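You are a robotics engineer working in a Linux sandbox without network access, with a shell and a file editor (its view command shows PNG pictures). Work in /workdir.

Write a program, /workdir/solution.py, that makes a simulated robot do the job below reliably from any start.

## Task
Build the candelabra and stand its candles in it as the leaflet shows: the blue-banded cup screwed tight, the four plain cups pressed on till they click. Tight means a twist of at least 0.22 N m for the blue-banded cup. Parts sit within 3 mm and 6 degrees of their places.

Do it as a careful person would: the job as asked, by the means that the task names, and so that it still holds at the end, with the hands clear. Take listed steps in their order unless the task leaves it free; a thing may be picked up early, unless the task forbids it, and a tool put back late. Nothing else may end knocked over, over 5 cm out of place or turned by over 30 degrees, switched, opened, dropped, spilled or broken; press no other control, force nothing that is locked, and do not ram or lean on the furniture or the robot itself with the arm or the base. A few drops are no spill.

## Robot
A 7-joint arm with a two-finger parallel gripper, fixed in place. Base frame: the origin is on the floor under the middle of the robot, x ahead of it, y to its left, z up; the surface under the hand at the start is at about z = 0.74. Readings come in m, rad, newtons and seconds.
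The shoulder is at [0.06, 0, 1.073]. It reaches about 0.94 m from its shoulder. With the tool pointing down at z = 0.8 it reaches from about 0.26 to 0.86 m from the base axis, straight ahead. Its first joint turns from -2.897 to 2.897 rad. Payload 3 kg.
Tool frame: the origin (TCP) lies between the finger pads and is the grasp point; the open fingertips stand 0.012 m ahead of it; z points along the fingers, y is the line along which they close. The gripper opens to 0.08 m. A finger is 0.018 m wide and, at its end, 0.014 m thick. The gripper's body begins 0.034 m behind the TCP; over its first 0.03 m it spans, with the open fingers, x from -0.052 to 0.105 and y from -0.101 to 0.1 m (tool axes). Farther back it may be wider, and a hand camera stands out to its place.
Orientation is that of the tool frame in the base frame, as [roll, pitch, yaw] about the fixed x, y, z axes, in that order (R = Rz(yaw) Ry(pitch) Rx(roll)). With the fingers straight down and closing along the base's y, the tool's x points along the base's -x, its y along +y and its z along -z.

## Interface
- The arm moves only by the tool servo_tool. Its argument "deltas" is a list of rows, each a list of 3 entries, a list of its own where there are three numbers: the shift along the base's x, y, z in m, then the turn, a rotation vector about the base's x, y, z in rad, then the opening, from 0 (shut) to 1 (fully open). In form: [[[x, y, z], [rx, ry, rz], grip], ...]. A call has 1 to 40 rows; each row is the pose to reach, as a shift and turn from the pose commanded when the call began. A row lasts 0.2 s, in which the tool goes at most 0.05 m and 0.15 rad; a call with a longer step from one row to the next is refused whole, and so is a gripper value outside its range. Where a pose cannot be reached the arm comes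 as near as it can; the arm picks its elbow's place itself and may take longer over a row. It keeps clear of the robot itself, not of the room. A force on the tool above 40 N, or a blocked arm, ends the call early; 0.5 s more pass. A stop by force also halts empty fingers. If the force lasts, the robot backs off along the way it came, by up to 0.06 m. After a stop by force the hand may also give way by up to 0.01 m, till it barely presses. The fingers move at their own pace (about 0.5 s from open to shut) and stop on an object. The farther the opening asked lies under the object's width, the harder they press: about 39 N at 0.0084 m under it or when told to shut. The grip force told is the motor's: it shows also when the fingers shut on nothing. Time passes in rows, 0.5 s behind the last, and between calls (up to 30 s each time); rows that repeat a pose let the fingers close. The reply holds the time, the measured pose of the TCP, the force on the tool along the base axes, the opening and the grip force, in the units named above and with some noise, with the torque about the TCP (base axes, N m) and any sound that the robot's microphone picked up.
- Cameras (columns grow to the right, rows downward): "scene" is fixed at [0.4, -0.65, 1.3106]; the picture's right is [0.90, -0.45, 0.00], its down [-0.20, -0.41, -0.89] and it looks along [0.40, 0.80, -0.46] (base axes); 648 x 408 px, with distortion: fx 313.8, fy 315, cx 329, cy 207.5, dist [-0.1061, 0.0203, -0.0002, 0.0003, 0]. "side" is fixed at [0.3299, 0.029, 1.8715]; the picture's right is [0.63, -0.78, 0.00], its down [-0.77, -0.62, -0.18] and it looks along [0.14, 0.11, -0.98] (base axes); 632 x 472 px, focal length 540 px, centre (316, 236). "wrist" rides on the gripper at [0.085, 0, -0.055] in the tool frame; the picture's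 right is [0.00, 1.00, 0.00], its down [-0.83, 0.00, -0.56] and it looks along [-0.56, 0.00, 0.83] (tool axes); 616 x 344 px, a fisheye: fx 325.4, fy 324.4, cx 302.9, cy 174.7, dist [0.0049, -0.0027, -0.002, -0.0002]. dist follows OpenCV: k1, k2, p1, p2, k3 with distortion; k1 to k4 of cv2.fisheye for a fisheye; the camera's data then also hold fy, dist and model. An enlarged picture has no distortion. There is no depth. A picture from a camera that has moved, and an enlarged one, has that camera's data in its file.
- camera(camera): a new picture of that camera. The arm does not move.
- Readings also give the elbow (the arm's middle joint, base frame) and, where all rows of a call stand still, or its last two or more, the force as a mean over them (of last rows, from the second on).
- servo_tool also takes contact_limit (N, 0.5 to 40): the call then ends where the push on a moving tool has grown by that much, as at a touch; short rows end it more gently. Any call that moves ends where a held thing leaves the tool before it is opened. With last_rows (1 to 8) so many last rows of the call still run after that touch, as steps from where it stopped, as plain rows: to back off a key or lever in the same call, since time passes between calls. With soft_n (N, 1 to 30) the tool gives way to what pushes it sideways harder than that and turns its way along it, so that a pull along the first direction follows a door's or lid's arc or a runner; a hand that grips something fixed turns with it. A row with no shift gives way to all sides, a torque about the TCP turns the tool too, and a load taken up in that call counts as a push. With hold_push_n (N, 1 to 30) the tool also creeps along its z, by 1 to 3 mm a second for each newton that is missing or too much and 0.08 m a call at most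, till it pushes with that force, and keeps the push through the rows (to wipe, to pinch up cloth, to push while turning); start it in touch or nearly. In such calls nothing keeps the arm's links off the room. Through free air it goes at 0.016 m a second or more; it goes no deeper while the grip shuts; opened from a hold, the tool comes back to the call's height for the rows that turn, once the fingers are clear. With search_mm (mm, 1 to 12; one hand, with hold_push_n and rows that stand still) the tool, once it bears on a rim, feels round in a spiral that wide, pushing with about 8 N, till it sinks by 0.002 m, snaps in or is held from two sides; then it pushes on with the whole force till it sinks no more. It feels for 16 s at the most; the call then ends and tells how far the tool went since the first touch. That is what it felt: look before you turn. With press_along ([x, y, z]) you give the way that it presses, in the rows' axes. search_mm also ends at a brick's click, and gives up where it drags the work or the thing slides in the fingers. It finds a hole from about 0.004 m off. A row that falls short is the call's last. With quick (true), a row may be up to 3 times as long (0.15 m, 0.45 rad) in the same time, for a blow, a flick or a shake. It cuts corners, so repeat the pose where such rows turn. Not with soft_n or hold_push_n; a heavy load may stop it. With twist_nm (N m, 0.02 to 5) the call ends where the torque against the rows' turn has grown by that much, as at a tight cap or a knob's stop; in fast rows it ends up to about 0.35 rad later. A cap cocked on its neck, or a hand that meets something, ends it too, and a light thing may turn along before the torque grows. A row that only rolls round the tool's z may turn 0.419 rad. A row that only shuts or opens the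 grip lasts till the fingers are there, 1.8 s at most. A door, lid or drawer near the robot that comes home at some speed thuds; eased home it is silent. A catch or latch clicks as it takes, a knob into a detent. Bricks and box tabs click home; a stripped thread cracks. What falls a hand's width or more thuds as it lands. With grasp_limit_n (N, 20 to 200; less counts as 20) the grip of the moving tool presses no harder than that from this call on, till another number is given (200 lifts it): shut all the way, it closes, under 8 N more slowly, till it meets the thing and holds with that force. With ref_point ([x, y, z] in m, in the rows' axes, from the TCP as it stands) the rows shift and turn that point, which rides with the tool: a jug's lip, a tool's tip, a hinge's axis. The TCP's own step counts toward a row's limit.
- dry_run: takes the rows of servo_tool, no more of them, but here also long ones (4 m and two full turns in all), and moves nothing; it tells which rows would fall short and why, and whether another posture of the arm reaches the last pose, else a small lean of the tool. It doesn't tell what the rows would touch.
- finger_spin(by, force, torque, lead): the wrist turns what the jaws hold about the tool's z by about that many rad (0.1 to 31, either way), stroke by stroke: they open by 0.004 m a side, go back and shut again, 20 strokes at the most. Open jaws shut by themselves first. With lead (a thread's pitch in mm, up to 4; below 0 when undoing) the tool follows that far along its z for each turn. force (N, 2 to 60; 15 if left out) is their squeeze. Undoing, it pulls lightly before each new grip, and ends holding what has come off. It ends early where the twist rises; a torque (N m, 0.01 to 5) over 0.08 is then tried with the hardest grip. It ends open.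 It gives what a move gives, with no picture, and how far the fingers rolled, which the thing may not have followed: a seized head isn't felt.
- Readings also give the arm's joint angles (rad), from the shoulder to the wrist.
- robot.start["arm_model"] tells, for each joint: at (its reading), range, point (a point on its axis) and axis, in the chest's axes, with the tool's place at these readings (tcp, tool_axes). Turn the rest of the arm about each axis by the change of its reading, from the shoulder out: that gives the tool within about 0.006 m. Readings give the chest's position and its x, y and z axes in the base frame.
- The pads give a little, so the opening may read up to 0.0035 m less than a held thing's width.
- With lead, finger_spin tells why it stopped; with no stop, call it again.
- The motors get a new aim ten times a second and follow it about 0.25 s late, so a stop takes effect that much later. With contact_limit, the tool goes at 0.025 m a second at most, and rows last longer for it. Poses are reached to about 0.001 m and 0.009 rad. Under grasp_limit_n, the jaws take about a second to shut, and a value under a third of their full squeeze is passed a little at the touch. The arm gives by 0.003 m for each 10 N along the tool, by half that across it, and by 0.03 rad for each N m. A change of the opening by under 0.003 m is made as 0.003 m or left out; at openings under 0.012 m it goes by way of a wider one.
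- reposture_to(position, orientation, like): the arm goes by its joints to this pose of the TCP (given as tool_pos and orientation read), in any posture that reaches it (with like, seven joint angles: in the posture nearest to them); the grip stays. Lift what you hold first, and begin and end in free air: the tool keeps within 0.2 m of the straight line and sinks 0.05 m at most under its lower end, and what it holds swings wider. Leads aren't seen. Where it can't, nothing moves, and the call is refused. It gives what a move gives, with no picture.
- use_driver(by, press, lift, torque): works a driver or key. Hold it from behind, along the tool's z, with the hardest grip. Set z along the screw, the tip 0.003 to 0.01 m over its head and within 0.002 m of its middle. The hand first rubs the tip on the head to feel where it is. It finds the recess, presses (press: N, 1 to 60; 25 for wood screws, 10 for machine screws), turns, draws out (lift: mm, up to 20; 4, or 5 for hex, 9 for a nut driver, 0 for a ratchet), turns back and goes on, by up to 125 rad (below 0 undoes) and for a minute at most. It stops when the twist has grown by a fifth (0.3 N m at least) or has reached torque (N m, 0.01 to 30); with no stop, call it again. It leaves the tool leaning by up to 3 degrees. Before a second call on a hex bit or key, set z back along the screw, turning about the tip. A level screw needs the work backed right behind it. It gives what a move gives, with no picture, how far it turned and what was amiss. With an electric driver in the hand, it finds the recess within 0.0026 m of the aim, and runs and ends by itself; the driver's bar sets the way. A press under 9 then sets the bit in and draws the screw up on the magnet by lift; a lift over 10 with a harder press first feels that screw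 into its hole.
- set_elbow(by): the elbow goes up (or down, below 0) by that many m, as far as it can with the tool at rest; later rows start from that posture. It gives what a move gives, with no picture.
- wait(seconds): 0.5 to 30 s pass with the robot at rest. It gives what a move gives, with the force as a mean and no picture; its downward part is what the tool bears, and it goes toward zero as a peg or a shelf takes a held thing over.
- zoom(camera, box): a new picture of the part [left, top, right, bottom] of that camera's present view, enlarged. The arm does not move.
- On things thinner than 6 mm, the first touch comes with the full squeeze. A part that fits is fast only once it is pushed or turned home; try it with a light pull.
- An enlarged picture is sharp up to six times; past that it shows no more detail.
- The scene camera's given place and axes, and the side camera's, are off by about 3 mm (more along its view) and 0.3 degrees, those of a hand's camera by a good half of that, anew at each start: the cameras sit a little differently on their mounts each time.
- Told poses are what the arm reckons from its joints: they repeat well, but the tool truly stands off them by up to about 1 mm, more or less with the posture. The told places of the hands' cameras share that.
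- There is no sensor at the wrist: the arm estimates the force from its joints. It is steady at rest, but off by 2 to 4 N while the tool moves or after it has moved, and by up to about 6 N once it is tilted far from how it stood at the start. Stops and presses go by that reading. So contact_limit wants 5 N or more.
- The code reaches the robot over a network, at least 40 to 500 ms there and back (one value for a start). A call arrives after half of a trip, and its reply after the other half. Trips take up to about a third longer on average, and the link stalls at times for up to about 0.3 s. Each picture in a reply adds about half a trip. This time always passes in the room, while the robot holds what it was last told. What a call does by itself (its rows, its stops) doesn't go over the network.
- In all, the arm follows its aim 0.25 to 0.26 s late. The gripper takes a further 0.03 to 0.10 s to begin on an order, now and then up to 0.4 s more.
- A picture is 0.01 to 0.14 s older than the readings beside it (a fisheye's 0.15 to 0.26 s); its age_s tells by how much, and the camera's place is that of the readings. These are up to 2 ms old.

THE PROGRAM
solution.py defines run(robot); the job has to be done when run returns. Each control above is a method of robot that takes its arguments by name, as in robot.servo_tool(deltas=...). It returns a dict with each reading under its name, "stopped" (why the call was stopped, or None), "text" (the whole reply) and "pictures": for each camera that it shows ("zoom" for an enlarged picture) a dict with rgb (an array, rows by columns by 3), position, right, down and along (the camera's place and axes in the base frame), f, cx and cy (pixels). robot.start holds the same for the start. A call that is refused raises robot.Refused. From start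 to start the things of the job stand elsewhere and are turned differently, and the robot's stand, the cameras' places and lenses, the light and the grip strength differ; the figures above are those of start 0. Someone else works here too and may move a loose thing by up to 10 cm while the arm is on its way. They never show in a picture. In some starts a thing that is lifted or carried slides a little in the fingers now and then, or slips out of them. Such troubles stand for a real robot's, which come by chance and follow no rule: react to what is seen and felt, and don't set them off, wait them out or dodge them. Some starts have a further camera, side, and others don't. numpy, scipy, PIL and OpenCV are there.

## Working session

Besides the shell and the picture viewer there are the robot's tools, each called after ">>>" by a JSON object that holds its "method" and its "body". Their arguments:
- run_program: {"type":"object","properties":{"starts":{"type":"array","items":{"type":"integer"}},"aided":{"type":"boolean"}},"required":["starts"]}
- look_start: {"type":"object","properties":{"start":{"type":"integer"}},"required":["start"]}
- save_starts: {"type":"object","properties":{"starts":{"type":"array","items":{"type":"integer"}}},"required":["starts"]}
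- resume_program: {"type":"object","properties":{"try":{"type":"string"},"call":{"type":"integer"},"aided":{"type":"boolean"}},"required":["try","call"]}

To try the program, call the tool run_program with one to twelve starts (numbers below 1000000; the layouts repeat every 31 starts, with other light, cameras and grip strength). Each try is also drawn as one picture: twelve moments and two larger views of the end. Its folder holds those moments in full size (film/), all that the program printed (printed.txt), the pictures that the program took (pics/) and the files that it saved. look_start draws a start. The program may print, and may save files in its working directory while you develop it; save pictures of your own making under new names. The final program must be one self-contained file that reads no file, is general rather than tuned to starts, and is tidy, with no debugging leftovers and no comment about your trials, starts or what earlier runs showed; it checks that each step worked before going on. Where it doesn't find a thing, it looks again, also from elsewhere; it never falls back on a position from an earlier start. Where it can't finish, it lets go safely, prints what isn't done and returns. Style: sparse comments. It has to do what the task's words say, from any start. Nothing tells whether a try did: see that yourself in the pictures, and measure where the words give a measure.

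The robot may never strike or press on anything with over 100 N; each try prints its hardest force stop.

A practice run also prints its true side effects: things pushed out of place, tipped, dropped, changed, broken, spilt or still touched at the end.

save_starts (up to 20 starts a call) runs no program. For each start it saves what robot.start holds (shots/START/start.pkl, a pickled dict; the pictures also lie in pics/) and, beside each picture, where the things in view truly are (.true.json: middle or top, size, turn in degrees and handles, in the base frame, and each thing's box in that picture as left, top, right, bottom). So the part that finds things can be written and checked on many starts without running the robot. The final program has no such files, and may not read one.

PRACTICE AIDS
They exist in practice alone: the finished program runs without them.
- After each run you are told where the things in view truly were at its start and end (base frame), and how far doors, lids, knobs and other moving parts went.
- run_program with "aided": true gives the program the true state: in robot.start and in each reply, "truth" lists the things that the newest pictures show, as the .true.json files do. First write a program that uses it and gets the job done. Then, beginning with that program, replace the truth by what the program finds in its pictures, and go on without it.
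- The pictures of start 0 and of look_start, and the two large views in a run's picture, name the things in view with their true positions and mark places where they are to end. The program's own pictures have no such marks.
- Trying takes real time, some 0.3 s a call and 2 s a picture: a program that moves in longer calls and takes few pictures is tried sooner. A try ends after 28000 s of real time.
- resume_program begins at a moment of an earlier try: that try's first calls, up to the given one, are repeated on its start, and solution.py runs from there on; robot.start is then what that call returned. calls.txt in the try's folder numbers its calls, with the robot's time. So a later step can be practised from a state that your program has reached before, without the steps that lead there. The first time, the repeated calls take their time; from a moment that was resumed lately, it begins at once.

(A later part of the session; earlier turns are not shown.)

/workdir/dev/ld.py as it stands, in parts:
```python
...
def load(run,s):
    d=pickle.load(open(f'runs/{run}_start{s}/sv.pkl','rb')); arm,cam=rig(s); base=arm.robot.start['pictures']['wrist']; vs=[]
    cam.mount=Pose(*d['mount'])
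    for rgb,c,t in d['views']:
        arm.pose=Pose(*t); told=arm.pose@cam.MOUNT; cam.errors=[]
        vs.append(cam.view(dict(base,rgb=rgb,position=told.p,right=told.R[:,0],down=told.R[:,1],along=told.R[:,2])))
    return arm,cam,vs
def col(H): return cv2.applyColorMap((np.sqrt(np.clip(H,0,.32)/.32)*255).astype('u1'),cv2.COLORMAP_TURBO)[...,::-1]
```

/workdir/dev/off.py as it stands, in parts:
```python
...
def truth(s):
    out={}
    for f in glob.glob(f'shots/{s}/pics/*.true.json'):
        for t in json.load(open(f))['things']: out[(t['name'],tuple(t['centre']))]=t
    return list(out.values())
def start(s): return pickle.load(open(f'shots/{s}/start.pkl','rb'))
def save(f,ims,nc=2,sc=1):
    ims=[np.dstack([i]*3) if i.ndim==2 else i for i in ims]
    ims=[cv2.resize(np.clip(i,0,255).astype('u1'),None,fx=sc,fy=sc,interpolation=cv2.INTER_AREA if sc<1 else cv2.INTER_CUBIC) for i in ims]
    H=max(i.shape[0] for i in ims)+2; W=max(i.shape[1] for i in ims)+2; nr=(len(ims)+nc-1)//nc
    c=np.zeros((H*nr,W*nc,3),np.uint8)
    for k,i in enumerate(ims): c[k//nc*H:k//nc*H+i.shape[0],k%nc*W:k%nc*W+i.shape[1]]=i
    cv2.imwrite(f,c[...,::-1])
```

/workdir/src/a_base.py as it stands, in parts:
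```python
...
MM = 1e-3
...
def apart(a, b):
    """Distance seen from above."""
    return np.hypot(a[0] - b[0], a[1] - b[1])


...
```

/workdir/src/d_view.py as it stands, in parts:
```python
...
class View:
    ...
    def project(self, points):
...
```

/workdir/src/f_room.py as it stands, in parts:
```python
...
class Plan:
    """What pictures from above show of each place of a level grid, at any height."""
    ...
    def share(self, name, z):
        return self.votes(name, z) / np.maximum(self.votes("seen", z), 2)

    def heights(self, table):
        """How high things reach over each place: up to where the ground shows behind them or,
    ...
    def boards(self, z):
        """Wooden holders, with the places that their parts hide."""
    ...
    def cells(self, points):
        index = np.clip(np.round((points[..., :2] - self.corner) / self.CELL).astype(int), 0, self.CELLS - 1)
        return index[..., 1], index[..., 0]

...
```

```bash
cd /workdir && cat src/f_room.py src/g_relief.py src/h_survey.py; cat dev/exp.py dev/ld.py dev/off.py dev/t1.py
```

```text
def disc(radius):
    size = 2 * int(round(radius)) + 1
    return cv2.getStructuringElement(cv2.MORPH_ELLIPSE, (size, size))


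def grown(mask, by):
    return cv2.dilate(mask.astype(np.uint8), disc(by)) > 0


def large_patches(mask, area):
    _, labels, stats, _ = cv2.connectedComponentsWithStats(mask.astype(np.uint8), connectivity=4)
    return mask & (stats[:, cv2.CC_STAT_AREA] >= area)[labels]


def roughness(view):
    smooth = cv2.GaussianBlur(view.contrast, (0, 0), 0.8)
    return np.sqrt(sum((cv2.Sobel(smooth, -1, *d) ** 2).sum(2) for d in ((1, 0), (0, 1)))) / 8


def table_tone(views):
    """The most common tone of the smooth and light parts of the pictures."""
    tones = np.vstack([cv2.blur(v.tones, (5, 5))[(roughness(v) < 0.01) & (v.rgb[..., 1] > 90)][::7] for v in views])
    counts, *edges = np.histogram2d(*tones[:, :2].T, bins=np.arange(-0.5, 0.5, 0.005))
    peak = np.unravel_index(ndimage.gaussian_filter(counts, 1.5).argmax(), counts.shape)
    near = np.linalg.norm(tones[:, :2] - edges[0][list(peak)], axis=1) < 0.02
    return np.median(tones[near], axis=0)


def materials(view, tone):
    """Masks of what a picture shows, by its tones against the table's."""
    red, yellow, light = (view.tones - tone).transpose(2, 0, 1)
    brass = yellow - 0.9 * red > 0.27
    grey = (np.abs(red) < 0.06) & (np.abs(yellow) < 0.08) & (light < 0.3) & (light > -0.9)
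    rough = roughness(view)
    table = large_patches(~grown(~grey | (rough > max(0.011, 3 * np.percentile(rough, 15))), 2), 3500)
    table = grey & grown(ndimage.binary_dilation(table, iterations=9, mask=grey & (rough < 0.028)), 2)
    brown = ~brass & (red > 0.13) & (yellow > 0.17)
    brown = large_patches(grown(~grown(~brown, 2), 2), 500)
    return dict(brass=brass, blue=yellow < -0.12, table=table, wood=brown & (red < yellow), ground=table | brown)


class Plan:
    """What pictures from above show of each place of a level grid, at any height."""
    CELL, CELLS, SPREAD, SIZE = 4 * MM, 520, 1.7, 900

    def __init__(self, views, middle):
        self.corner = middle[:2] - self.CELL * self.CELLS / 2
        self.tone, self.sheets = table_tone(views), []
        slopes = np.linspace(-self.SPREAD, self.SPREAD, self.SIZE)
        rays = np.stack([*np.meshgrid(slopes, slopes), np.full((self.SIZE,) * 2, -1.0)], -1)
        for view in views:
            u, v = (a.astype(np.float32) for a in view.project(view.eye + rays))
            rows, cols = view.rgb.shape[:2]
            seen = view.shows(view.eye + view.ray(*np.meshgrid(np.arange(0.0, cols, 4), np.arange(0.0, rows, 4))))
            seen = cv2.resize(cv2.erode(seen.astype(np.uint8), disc(1)), (cols, rows)) > 0
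            sheet = {name: cv2.remap((mask & seen).astype(np.uint8), u, v, cv2.INTER_NEAREST)
                     for name, mask in dict(materials(view, self.tone), seen=seen).items()}
            grey = lookup(view.contrast, u, v)[..., 2]
            grain = cv2.GaussianBlur(grey, (0, 0), 1.5) - cv2.GaussianBlur(grey, (0, 0), 5)
            sheet["grain"] = sheet["seen"] * grain / np.sqrt(cv2.GaussianBlur(grain ** 2, (0, 0), 6) + 1e-3)
            self.sheets.append((view.eye, sheet))

    def layers(self, name, z):
        for eye, sheet in self.sheets:
            scale = (self.SIZE - 1) / (2 * self.SPREAD * (eye[2] - z))
            mapping = np.c_[np.eye(2) * scale * self.CELL, (self.corner - eye[:2]) * scale + (self.SIZE - 1) / 2]
            yield cv2.warpAffine(sheet[name], mapping, (self.CELLS,) * 2, flags=cv2.WARP_INVERSE_MAP)

    def votes(self, name, z):
        return sum(self.layers(name, z))

    def share(self, name, z):
        return self.votes(name, z) / np.maximum(self.votes("seen", z), 2)

    def heights(self, table):
        """How high things reach over each place: up to where the ground shows behind them or,
        for broad things with a pattern, up to the level at which the pictures agree."""
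        levels = np.arange(4, 320, 6) * MM
        top, solid, agreement = np.zeros((self.CELLS,) * 2), True, []
        for h in levels:
            seen, ground = self.votes("seen", table + h), self.votes("ground", table + h)
            solid = (solid | (h < 35 * MM)) & (seen >= 2) & (ground == 0)
            top[solid] = h
            grains = list(self.layers("grain", table + h))
            pairs = np.maximum(seen * (seen - np.float32(1)), 6)
            agreement.append((sum(grains) ** 2 - sum(g * g for g in grains)) / pairs * (ground <= seen // 3))
        agreement = ndimage.gaussian_filter(np.array(agreement), (1, 2.5, 2.5))
        sure = large_patches(agreement.max(0) > 0.2, 400)
        surface = ndimage.median_filter(levels[agreement.argmax(0)], 5)
        distance, nearest = ndimage.distance_transform_edt(~sure, return_indices=True)
        broad = grown(~grown(top == 0, 9), 14)
        ceiling = surface[tuple(nearest)] + 15 * MM + 2 * distance * self.CELL
        top = np.where(broad, np.minimum(top, ceiling), top)
        top *= ndimage.binary_opening(top > 0, np.ones((2, 2))) | (top > 80 * MM)
        return np.maximum(top, surface * (sure & grown(broad, 10) & (surface > 80 * MM)))

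    def table_level(self, guess):
        """The level at which the pictures agree best on the broad, flat foot."""
        levels = guess + np.arange(-0.08, 0.08, 0.004)
        return levels[np.argmax([(self.share("brass", z) ** 4).sum() for z in levels])] - 10 * MM

    def boards(self, z):
        """Wooden holders, with the places that their parts hide."""
        wood = large_patches(grown(~grown(self.share("wood", z) < 0.5, 1), 1), 60)
        outlines, _ = cv2.findContours(wood.astype(np.uint8), cv2.RETR_EXTERNAL, cv2.CHAIN_APPROX_SIMPLE)
        filled = np.zeros(wood.shape, np.uint8)
        for outline in outlines:
            cv2.fillConvexPoly(filled, cv2.convexHull(outline), 1)
        return (filled > 0) & (self.share("table", z) < 0.5)

    def place(self, cell):
        return np.r_[self.corner + np.array(cell[::-1]) * self.CELL, 0]

    def places(self, mask, z):
        rows, cols = np.nonzero(mask)
        return np.c_[self.corner + np.c_[cols, rows] * self.CELL, np.full(len(rows), z)]

    def cells(self, points):
        index = np.clip(np.round((points[..., :2] - self.corner) / self.CELL).astype(int), 0, self.CELLS - 1)
        return index[..., 1], index[..., 0]

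    def spot(self, cell):
        mask = np.zeros((self.CELLS,) * 2, bool)
        mask[cell] = True
        return mask

    def at(self, image, points):
        return image[self.cells(points)]


def on_sphere(count):
    z = np.linspace(-1, 1, count + 2)[1:-1]
    angle, r = np.arange(count) * 2.39996, np.sqrt(1 - z * z)
    return np.c_[r * np.cos(angle), r * np.sin(angle), z]


@cache
def hand_points(opening_mm):
    """Points on the hand's faces, in the tool's frame."""
    points = []
    for index, (middle, half, radius) in enumerate(zip(*hand_blocks(opening_mm * MM))):
        pitch = (4 if index < 6 else 6 if radius < 30 * MM else 9) * MM
        ticks = [np.linspace(-size, size, int(2 * size / pitch) + 2) for size in half + radius]
        grid = np.stack(np.meshgrid(*ticks), -1).reshape(-1, 3)
        grid = grid[(np.abs(grid) > half + radius - 1e-6).any(1)]
        core = np.clip(grid, -half, half)
        points.append(middle + core + unit(grid - core) * radius)
    return np.vstack(points)


class Relief:
    """The height of everything in the way, and how near the arm comes to it."""
    CELL = Plan.CELL / 2
    MARGINS = np.array([0, 3, 7, 14, 30]) * MM
    BLOCKED = 50

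    def __init__(self, room, surfaces):
        self.corner, self.table, self.chain = room.plan.corner, room.table, room.arm.chain
        top = np.kron(room.fixed, np.ones((2, 2), np.float32))
        for points in surfaces:
            np.maximum.at(top, self.cells(points), (points[:, 2] - self.table).astype(np.float32))
        self.top = top = np.where(top > 0, top, np.float32(-1))
        self.maps = [cv2.dilate(top, disc(m / self.CELL)) + self.table + MM + m / 4 for m in self.MARGINS]

    def cells(self, points):
        index = np.clip(((points[..., :2] - self.corner) / self.CELL + 1).astype(int), 0, 2 * Plan.CELLS - 1)
        return index[..., 1], index[..., 0]

    def within(self, points):
        """For each margin, how many of the points come that near to something."""
        cells = self.cells(points)
        return np.array([(points[..., 2] < top[cells]).sum(-1) for top in self.maps])

    def arm_points(self, q):
        return (self.chain.forearm(q)[:, :, None] + 68 * MM * on_sphere(90)).reshape(len(q), -1, 3)

    def risks(self, poses, opening):
        """A cost for each pose of the hand: BLOCKED or more if it touches or is out of reach."""
        q, slack = self.chain.solve(poses)
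        slack = np.minimum(slack, self.chain.solve([pose.shifted(UP * 0.06) for pose in poses], q, 14)[1])
        risk = np.where(slack < 0.03, 10 * self.BLOCKED, 50 * np.maximum(0.3 - slack, 0))
        for i in np.nonzero(slack >= 0.03)[0]:
            hand, arm = poses[i].point(hand_points(round(opening / MM))), self.arm_points(q[i:i + 1])[0]
            near_hand, near_arm = self.within(hand), self.within(arm)
            risk[i] += np.sqrt(near_hand) @ [4, 1.5, 0.5, 0.15, 0.03] + np.sqrt(near_arm) @ [6, 0, 0, 2, 0.7]
            risk[i] += self.BLOCKED * (near_hand[0] + near_arm[2] > 0)
            risk[i] += 4 * self.BLOCKED * (min(hand[:, 2].min(), arm[:, 2].min() - 0.01) < self.table + MM)
        return risk

    def passes(self, path, q, points):
        """Whether the arm, and points that ride with the tool, keep well clear along a path."""
        swept = np.vstack([pose.point(points) for pose in path]) - UP * 12 * MM
        return not (self.within(swept)[4] or self.within(self.arm_points(q).reshape(-1, 3))[3]
                    or swept[:, 2].min() < self.table)


def looseness(pose, shift=5 * MM, rise=4 * MM, tilt=8 * DEG):
    """How a part at rest may differ from its pose."""
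    ways = [np.cross(UP, pose.axis), UP] if 20 * DEG < pose.lean < 160 * DEG else np.eye(3)[:2]
    return freedom(np.diag([shift, shift, rise]), unit(ways) * tilt)


def has_colour(view, part, tone):
    """Whether the part's side toward the camera is of its kind's colour."""
    kind, eye = part.kind, part.pose.local(view.eye)
    if kind.colour == "china":
        points = kind.model.surface[::17]
    else:
        angles, radius = heading(eye) + np.linspace(-0.8, 0.8, 15), kind.span / 2 * MM or 45 * MM
        points = np.array([level(a) * radius + UP * (kind.grip or 9) * MM for a in angles])
    red, yellow, light = np.median(lookup(view.tones, *view.project(part.pose.point(points))), axis=0) - tone
    brass = yellow - 0.9 * red > 0.2
    return dict(brass=brass, china=yellow < 0.15, blue=yellow < -0.08,
                cream=not brass and yellow > 0.02 and red < 0.2)[kind.colour]


class Room:
    """What is on the table: loose parts, parts already built in, and a height map of all else."""
    SAFE = 0.42

    def __init__(self, arm, camera):
        self.arm, self.camera = arm, camera
        self.loose, self.built, self.strangers = [], [], []
        self.table = self.plan = None
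        self.sector = np.array([-63, 117]) * DEG
        self.surveys = 0

    def hover(self, poses):
        """Goes, high over everything, to the first of the poses that is well in reach."""
        q, slack = self.arm.chain.solve(poses)
        for index in np.argsort(-np.minimum(slack, 0.2), kind="stable")[:3]:
            if slack[index] > 0.03 and self.arm.reposture(poses[index], q[index]):
                return True
        return False

    def sweep(self, table):
        """Pictures straight down from two arcs round the robot."""
        views, shoulder = [], self.arm.chain.shoulder
        angles = np.arange(self.sector[0], self.sector[1] + DEG, 18 * DEG) + (0, 6, -6)[self.surveys % 3] * DEG
        for reach, facings, arc in ((0.45, (90, 0, -90), angles), (0.75, (165, 195, -110), angles[:0:-1] - 9 * DEG)):
            for angle in arc:
                point = at_height(shoulder + reach * level(angle), table)
                if self.hover([self.camera.aimed(point, 0.56, angle + facing * DEG) for facing in facings]):
                    views.append(self.camera.wide())
        return views

    def zoom_on(self, point, radius, turned=0):
        """An enlarged slanting picture of a place, taken from high up."""
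        outward = heading(point - self.arm.chain.shoulder)
        poses = [self.camera.aimed(point, (self.table + 0.52 - point[2]) / np.cos(slant * DEG),
                                   outward + facing * DEG, slant * DEG)
                 for slant in (28, 15) for facing in np.roll([20, 90, -50, 150, 190], -turned)]
        return self.camera.close(point, radius) if self.hover(poses) else None

    def identify(self, place, names, yaw=0.0):
        """The part of one of these kinds that stands or lies at place, if any."""
        kinds = [KINDS[name] for name in names]
        size = max(max(kind.model.radius, kind.model.height * 0.6) for kind in kinds)
        view = self.zoom_on(at_height(place, self.table + min(size * 0.6, 0.05)), size + 20 * MM, self.surveys)
        best, on_wood = Match(None, 0.68), int(self.plan.at(self.wood, place))
        for kind in kinds if view else ():
            for lean in np.array(kind.rests) * DEG:
                if lean == 0:
                    poses = [Pose(at_height(place, self.table + kind.perch[on_wood] * MM), turn(UP * yaw))]
                else:
                    poses = [resting(kind, place, self.table + 8 * MM * on_wood, lean, toward)
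                             for toward in np.arange(0, 360, 15 if lean < np.pi else 360) * DEG]
                spread = 0.045 if kind.model is CANDLE and lean else 0.016
                for start in scan(view, kind.model, poses, spread):
                    free = freedom(np.eye(3) * 5 * MM, [UP * 8 * DEG]) if kind.model is BRANCH else looseness(start)
                    match = refine([view], kind.model, start, free)
                    if match.score > best.score and has_colour(view, Part(kind, match.pose), self.plan.tone):
                        best = Match(Part(kind, match.pose), match.score)
        return best.pose

    def footprint(self, part, margin):
        mask = np.zeros(self.fixed.shape, bool)
        mask[self.plan.cells(part.surface)] = True
        return grown(ndimage.binary_fill_holes(mask), margin / Plan.CELL)

    def candidates(self, place, radius, height, brass):
        """The kinds of part that a patch of that size and colour can be, and the branch's turn."""
        ring = np.array([[level((a + 90 * k) * DEG) for k in range(4)] for a in range(0, 90, 2)])
        share = self.plan.at(brass, place + ring * radius * 0.7).mean()
        if radius > 40 * MM:
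            return ["foot"] if share > 0.3 else [], 0.0
        arms = (self.plan.at(brass, place + ring * 88 * MM) + self.plan.at(brass, place + ring * 45 * MM)).min(1)
        if share > 0.3 and arms.max() > 0.6:
            return ["branch"], arms.argmax() * 2 * DEG
        sizes = {"stem": (15, 40), "pan": (18, 40), "ball": (11, 26), "blue-banded cup": (9, 26), "collar": (7, 26),
                 "plain cup": (7, 26), "blue candle": (0, 18), "cream candle": (0, 18)}
        shares = {"brass": (0.25, 1), "blue": (0, 0.95), "china": (0, 0.4), "cream": (0, 0.4)}
        return [name for name, (low, high) in sizes.items() if low * MM <= radius <= high * MM
                and shares[KINDS[name].colour][0] <= share <= shares[KINDS[name].colour][1]], 0.0

    def survey(self, thorough=False):
        """Looks over the whole table and takes stock."""
        guess = self.table or self.arm.robot.start["tool_pos"][2] - 0.295
        self.arm.fingers(Arm.OPEN)
        self.arm.rise_to(guess + self.SAFE)
        views = self.sweep(guess)
        self.plan = plan = Plan(views, self.arm.chain.shoulder)
        self.table = self.table or plan.table_level(guess)
        self.fixed, self.wood = plan.heights(self.table), plan.boards(self.table + 8 * MM)
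        self.bare = plan.share("table", self.table) > 0.5
        self.take_stock(views, thorough)
        self.surveys += 1

    def take_stock(self, views, thorough):
        plan, earlier, self.loose = self.plan, self.loose, []
        brass = plan.share("brass", self.table + 16 * MM)
        near = np.hypot(*(plan.places(self.fixed >= 0, 0) - self.arm.chain.shoulder)[:, :2].T).reshape(brass.shape)
        things = (self.fixed > 10 * MM) | (brass > 0.7)
        broad = grown(~grown(~things, 11), 16) & ~grown(~grown(brass < 0.3, 2), 3)
        things &= (~broad | (brass > 0.7)) & (near > 0.2) & (near < 1.0)
        while things.any():
            depth = ndimage.distance_transform_edt(things) * Plan.CELL
            depth *= (depth > 7 * MM) | (self.fixed > 70 * MM)
            if not depth.any():
                break
            cell = np.unravel_index(cv2.blur(depth, (3, 3)).argmax(), depth.shape)
            place, radius = plan.place(cell), max(depth[cell], Plan.CELL)
            names, yaw = self.candidates(place, radius, self.fixed[cell], brass)
            part = next((p for p in earlier if apart(p.centre, place) < 9 * MM and p not in self.loose), None)
            if not part and names and (thorough or all(apart(place, other) > 0.01 for other in self.strangers)):
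                part = self.identify(place, names, yaw)
            things &= ~grown(plan.spot(cell), radius / Plan.CELL + (0 if part else 2))
            if part and all(apart(part.centre, other.centre) > 12 * MM for other in self.loose):
                self.loose.append(part)
                things &= ~self.footprint(part, 7 * MM)
            else:
                self.strangers.append(place)


def run(robot):
    import pickle,time
    arm=Arm(robot); cam=Camera(arm); room=Room(arm,cam); out=[]; zs=[]
    np.set_printoptions(precision=2,suppress=True)
    arm.rise(.12); sc=cam.calibrate()
    w0=cam.wide
    def wide(): v=w0(); out.append((v.rgb.astype('u1'),tuple(v.camera),tuple(arm.pose))); return v
    cam.wide=wide
    i0=room.identify; z0=room.zoom_on
    def zoom_on(*a):
        v=z0(*a); zs[-1]['view']=v and (dict(rgb=v.rgb.astype('u1'),f=v.f,cx=v.centre[0]+.5,cy=v.centre[1]+.5),tuple(v.camera)); return v
    def identify(*a):
        zs.append(dict(a=a)); p=i0(*a); zs[-1]['got']=p and (p.kind.name,tuple(p.pose)); return p
    room.identify=identify; room.zoom_on=zoom_on
    t=time.process_time(); room.survey()
    from collections import Counter
    print('cal %.2f table %.4f cpu %.0f zooms %d'%(sc,room.table,time.process_time()-t,len(zs)),dict(Counter(p.kind.name for p in room.loose)))
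    pickle.dump(dict(views=out,mount=tuple(cam.mount),err=cam.errors,where=cam.where,zs=zs,table=room.table),open('sv.pkl','wb'))
import sys,time; sys.path.insert(0,'dev')
from off import *
exec(''.join(open(f).read() for f in sorted(glob.glob('src/*.py'))))
np.set_printoptions(precision=2,suppress=True,linewidth=170)
def rig(s):
    class Rb: start=start(s); Refused=ValueError
    arm=Arm(Rb); return arm,Camera(arm)
def load(run,s):
    d=pickle.load(open(f'runs/{run}_start{s}/sv.pkl','rb')); arm,cam=rig(s); base=arm.robot.start['pictures']['wrist']; vs=[]
    cam.mount=Pose(*d['mount'])
    for rgb,c,t in d['views']:
        arm.pose=Pose(*t); told=arm.pose@cam.MOUNT; cam.errors=[]
        vs.append(cam.view(dict(base,rgb=rgb,position=told.p,right=told.R[:,0],down=told.R[:,1],along=told.R[:,2])))
    return arm,cam,vs
def col(H): return cv2.applyColorMap((np.sqrt(np.clip(H,0,.32)/.32)*255).astype('u1'),cv2.COLORMAP_TURBO)[...,::-1]
import json,cv2,numpy as np,glob,pickle,os
def pic(f):
    f=f[:-4] if f.endswith('.png') else f
    c=json.load(open(f+'.json')); c['rgb']=cv2.imread(f+'.png')[...,::-1].copy(); return c
def survey(s): return [pic(f) for f in sorted(glob.glob(f'runs/009_start{s}/pics/*_wrist.png'))[-8:]]
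def truth(s):
    out={}
    for f in glob.glob(f'shots/{s}/pics/*.true.json'):
        for t in json.load(open(f))['things']: out[(t['name'],tuple(t['centre']))]=t
    return list(out.values())
def start(s): return pickle.load(open(f'shots/{s}/start.pkl','rb'))
def save(f,ims,nc=2,sc=1):
    ims=[np.dstack([i]*3) if i.ndim==2 else i for i in ims]
    ims=[cv2.resize(np.clip(i,0,255).astype('u1'),None,fx=sc,fy=sc,interpolation=cv2.INTER_AREA if sc<1 else cv2.INTER_CUBIC) for i in ims]
    H=max(i.shape[0] for i in ims)+2; W=max(i.shape[1] for i in ims)+2; nr=(len(ims)+nc-1)//nc
    c=np.zeros((H*nr,W*nc,3),np.uint8)
    for k,i in enumerate(ims): c[k//nc*H:k//nc*H+i.shape[0],k%nc*W:k%nc*W+i.shape[1]]=i
    cv2.imwrite(f,c[...,::-1])
exec(open('dev/ld.py').read())
for s in (5,3):
  arm,cam,vs=load('024',s); room=Room(arm,cam); room.plan=plan=Plan(vs,arm.chain.shoulder); room.table=plan.table_level(.74); print(room.table)
  room.fixed, room.wood = plan.heights(room.table), plan.boards(room.table + 8 * MM)
  def ident(place,names,yaw):
      print(np.round(place[:2]*1e3),[n[:6] for n in names],round(yaw/DEG),end='; ')
  room.identify=ident; room.take_stock(vs,False); print()
```

```bash
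cd /workdir; python -c "
import sys; sys.path.insert(0,'dev')
from off import *
for t in truth(3): print(t)
" | cut -c1-260; ls runs/024_start3 runs/024_start3/pics | head -30
```

```text
{'name': 'candelabra foot', 'centre': [0.45, 0.397, 0.834], 'size': [0.126, 0.126, 0.189], 'yaw': -30.0, 'tilt': 0, 'foot_top_z': [0.74, 0.929], 'box': [369, 106, 411, 174]}
{'name': 'china stem', 'centre': [0.829, 0.267, 0.775], 'size': [0.054, 0.054, 0.07], 'yaw': -103.0, 'tilt': 0, 'foot_top_z': [0.74, 0.81], 'box': [516, 182, 539, 208]}
{'name': 'brass collar', 'centre': [-0.004, 0.515, 0.747], 'size': [0.032, 0.032, 0.014], 'yaw': -138.0, 'tilt': 0, 'foot_top_z': [0.74, 0.754], 'box': [253, 119, 263, 128]}
{'name': 'four-armed branch', 'centre': [0.511, 0.167, 0.765], 'size': [0.2, 0.2, 0.052], 'yaw': -127.0, 'tilt': 0, 'foot_top_z': [0.739, 0.79], 'box': [381, 187, 445, 234]}
{'name': 'china ball', 'centre': [0.333, 0.31, 0.756], 'size': [0.037, 0.037, 0.032], 'yaw': 43.0, 'tilt': 0, 'foot_top_z': [0.74, 0.772], 'box': [343, 164, 355, 177]}
{'name': 'drip pan', 'centre': [0.069, 0.581, 0.765], 'size': [0.056, 0.053, 0.01], 'yaw': -45.0, 'tilt': 0, 'foot_top_z': [0.76, 0.77], 'box': [275, 105, 291, 115]}
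{'name': 'blue taper candle', 'centre': [0.689, 0.244, 0.796], 'size': [0.021, 0.021, 0.1], 'yaw': -45.0, 'tilt': 0, 'foot_top_z': [0.746, 0.846], 'box': [473, 174, 488, 200]}
{'name': 'drip pan', 'centre': [0.131, 0.52, 0.765], 'size': [0.056, 0.053, 0.01], 'yaw': -45.0, 'tilt': 0, 'foot_top_z': [0.76, 0.77], 'box': [288, 115, 304, 126]}
{'name': 'blue taper candle', 'centre': [0.727, 0.207, 0.796], 'size': [0.021, 0.021, 0.1], 'yaw': -45.0, 'tilt': 0, 'foot_top_z': [0.746, 0.846], 'box': [489, 186, 505, 212]}
{'name': 'drip pan', 'centre': [0.192, 0.458, 0.765], 'size': [0.056, 0.053, 0.01], 'yaw': -45.0, 'tilt': 0, 'foot_top_z': [0.76, 0.77], 'box': [302, 128, 320, 139]}
{'name': 'blue taper candle', 'centre': [0.764, 0.169, 0.796], 'size': [0.021, 0.021, 0.1], 'yaw': -45.0, 'tilt': 0, 'foot_top_z': [0.746, 0.846], 'box': [505, 199, 522, 225]}
{'name': 'drip pan', 'centre': [0.155, 0.606, 0.765], 'size': [0.056, 0.053, 0.01], 'yaw': -45.0, 'tilt': 0, 'foot_top_z': [0.76, 0.77], 'box': [300, 103, 316, 113]}
{'name': 'blue taper candle', 'centre': [0.614, 0.319, 0.796], 'size': [0.021, 0.021, 0.1], 'yaw': -45.0, 'tilt': 0, 'foot_top_z': [0.746, 0.846], 'box': [444, 153, 456, 179]}
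{'name': 'drip pan', 'centre': [0.217, 0.544, 0.765], 'size': [0.056, 0.053, 0.01], 'yaw': -45.0, 'tilt': 0, 'foot_top_z': [0.76, 0.77], 'box': [314, 114, 331, 124]}
{'name': 'cream taper candle', 'centre': [0.652, 0.282, 0.796], 'size': [0.021, 0.021, 0.1], 'yaw': -45.0, 'tilt': 0, 'foot_top_z': [0.746, 0.846], 'box': [458, 163, 472, 189]}
{'name': 'plain brass cup', 'centre': [0.155, 0.691, 0.762], 'size': [0.031, 0.03, 0.038], 'yaw': 106.0, 'tilt': 87, 'foot_top_z': [0.746, 0.778], 'box': [307, 92, 318, 100]}
runs/024_start3:
calls.txt
film
film.png
pics
printed.txt
solution.py
sv.pkl

runs/024_start3/pics:
000_scene.json
000_scene.png
000_side.json
000_side.png
000_wrist.json
000_wrist.png
005_wrist.json
005_wrist.png
009_wrist.json
009_wrist.png
012_wrist.json
012_wrist.png
016_wrist.json
016_wrist.png
019_wrist.json
019_wrist.png
023_wrist.json
023_wrist.png
027_wrist.json
027_wrist.png
```

```bash
cd /workdir && cat > dev/t2.py <<'E'
exec(open('dev/ld.py').read())
ims=[]
for s in (3,5):
  arm,cam,vs=load('024',s); plan=Plan(vs,arm.chain.shoulder); t=.74
  H=plan.heights(t); wood=plan.boards(t+8*MM); bare=plan.share('table',t)>.5; brass=plan.share('brass',t+.02)
  im=col(H); im[(H==0)&bare]=200; im[(H==0)&~bare]=60; im[(H==0)&wood]=(150,100,50); im[(brass>.6)&wood]=(255,255,0)
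  ims.append(im[110:520,130:520][::-1])
save('pics/plan.png',ims,2,2)
E
python dev/t2.py; python -c "
import sys; sys.path.insert(0,'dev')
from off import *
print(start(3)['arm_model']['range'])"
```

```text
[[-2.86234, 2.86234], [-1.72788, 1.72788], [-2.86234, 2.86234], [0.10472, 3.03687], [-2.86234, 2.86234], [-0.57596, 3.12414], [-3.64774, 2.07694]]
```

View /workdir/pics/plan.png

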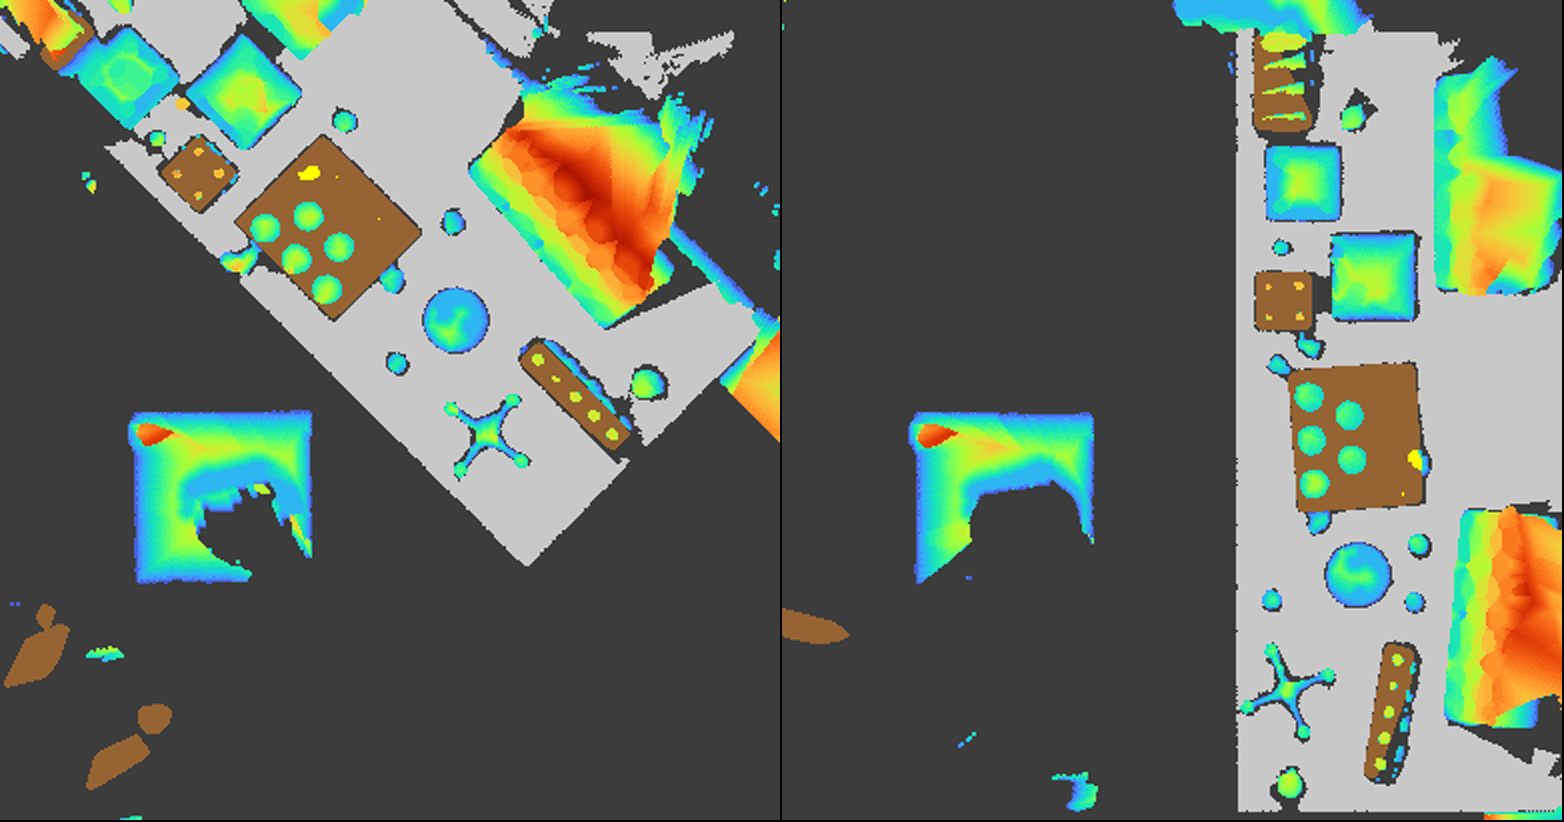

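```bash
cd /workdir && cat > dev/t2.py <<'E'
exec(open('dev/ld.py').read())
ims=[]
for s,c in ((3,(.2,.58)),(5,(.48,.1))):
  arm,cam,vs=load('024',s); plan=Plan(vs,arm.chain.shoulder); t=.74
  r,k=plan.cells(np.array([*c,0.]))
  for z in (.012,.022,.03):
    ims.append(cv2.resize(plan.share('brass',t+z)[r-55:r+55,k-55:k+55][::-1]*255,None,fx=3,fy=3,interpolation=0))
  v=min(vs,key=lambda v:apart(v.eye,c)); u,w=v.project(np.array([*c,t])); u=int(u);w=int(w)
  ims.append(cv2.resize(v.rgb[max(0,w-82):w+83,u-82:u+83],None,fx=2,fy=2))
save('pics/plan.png',ims,4,1)
E
python dev/t2.py
```

```text
(no output)
```

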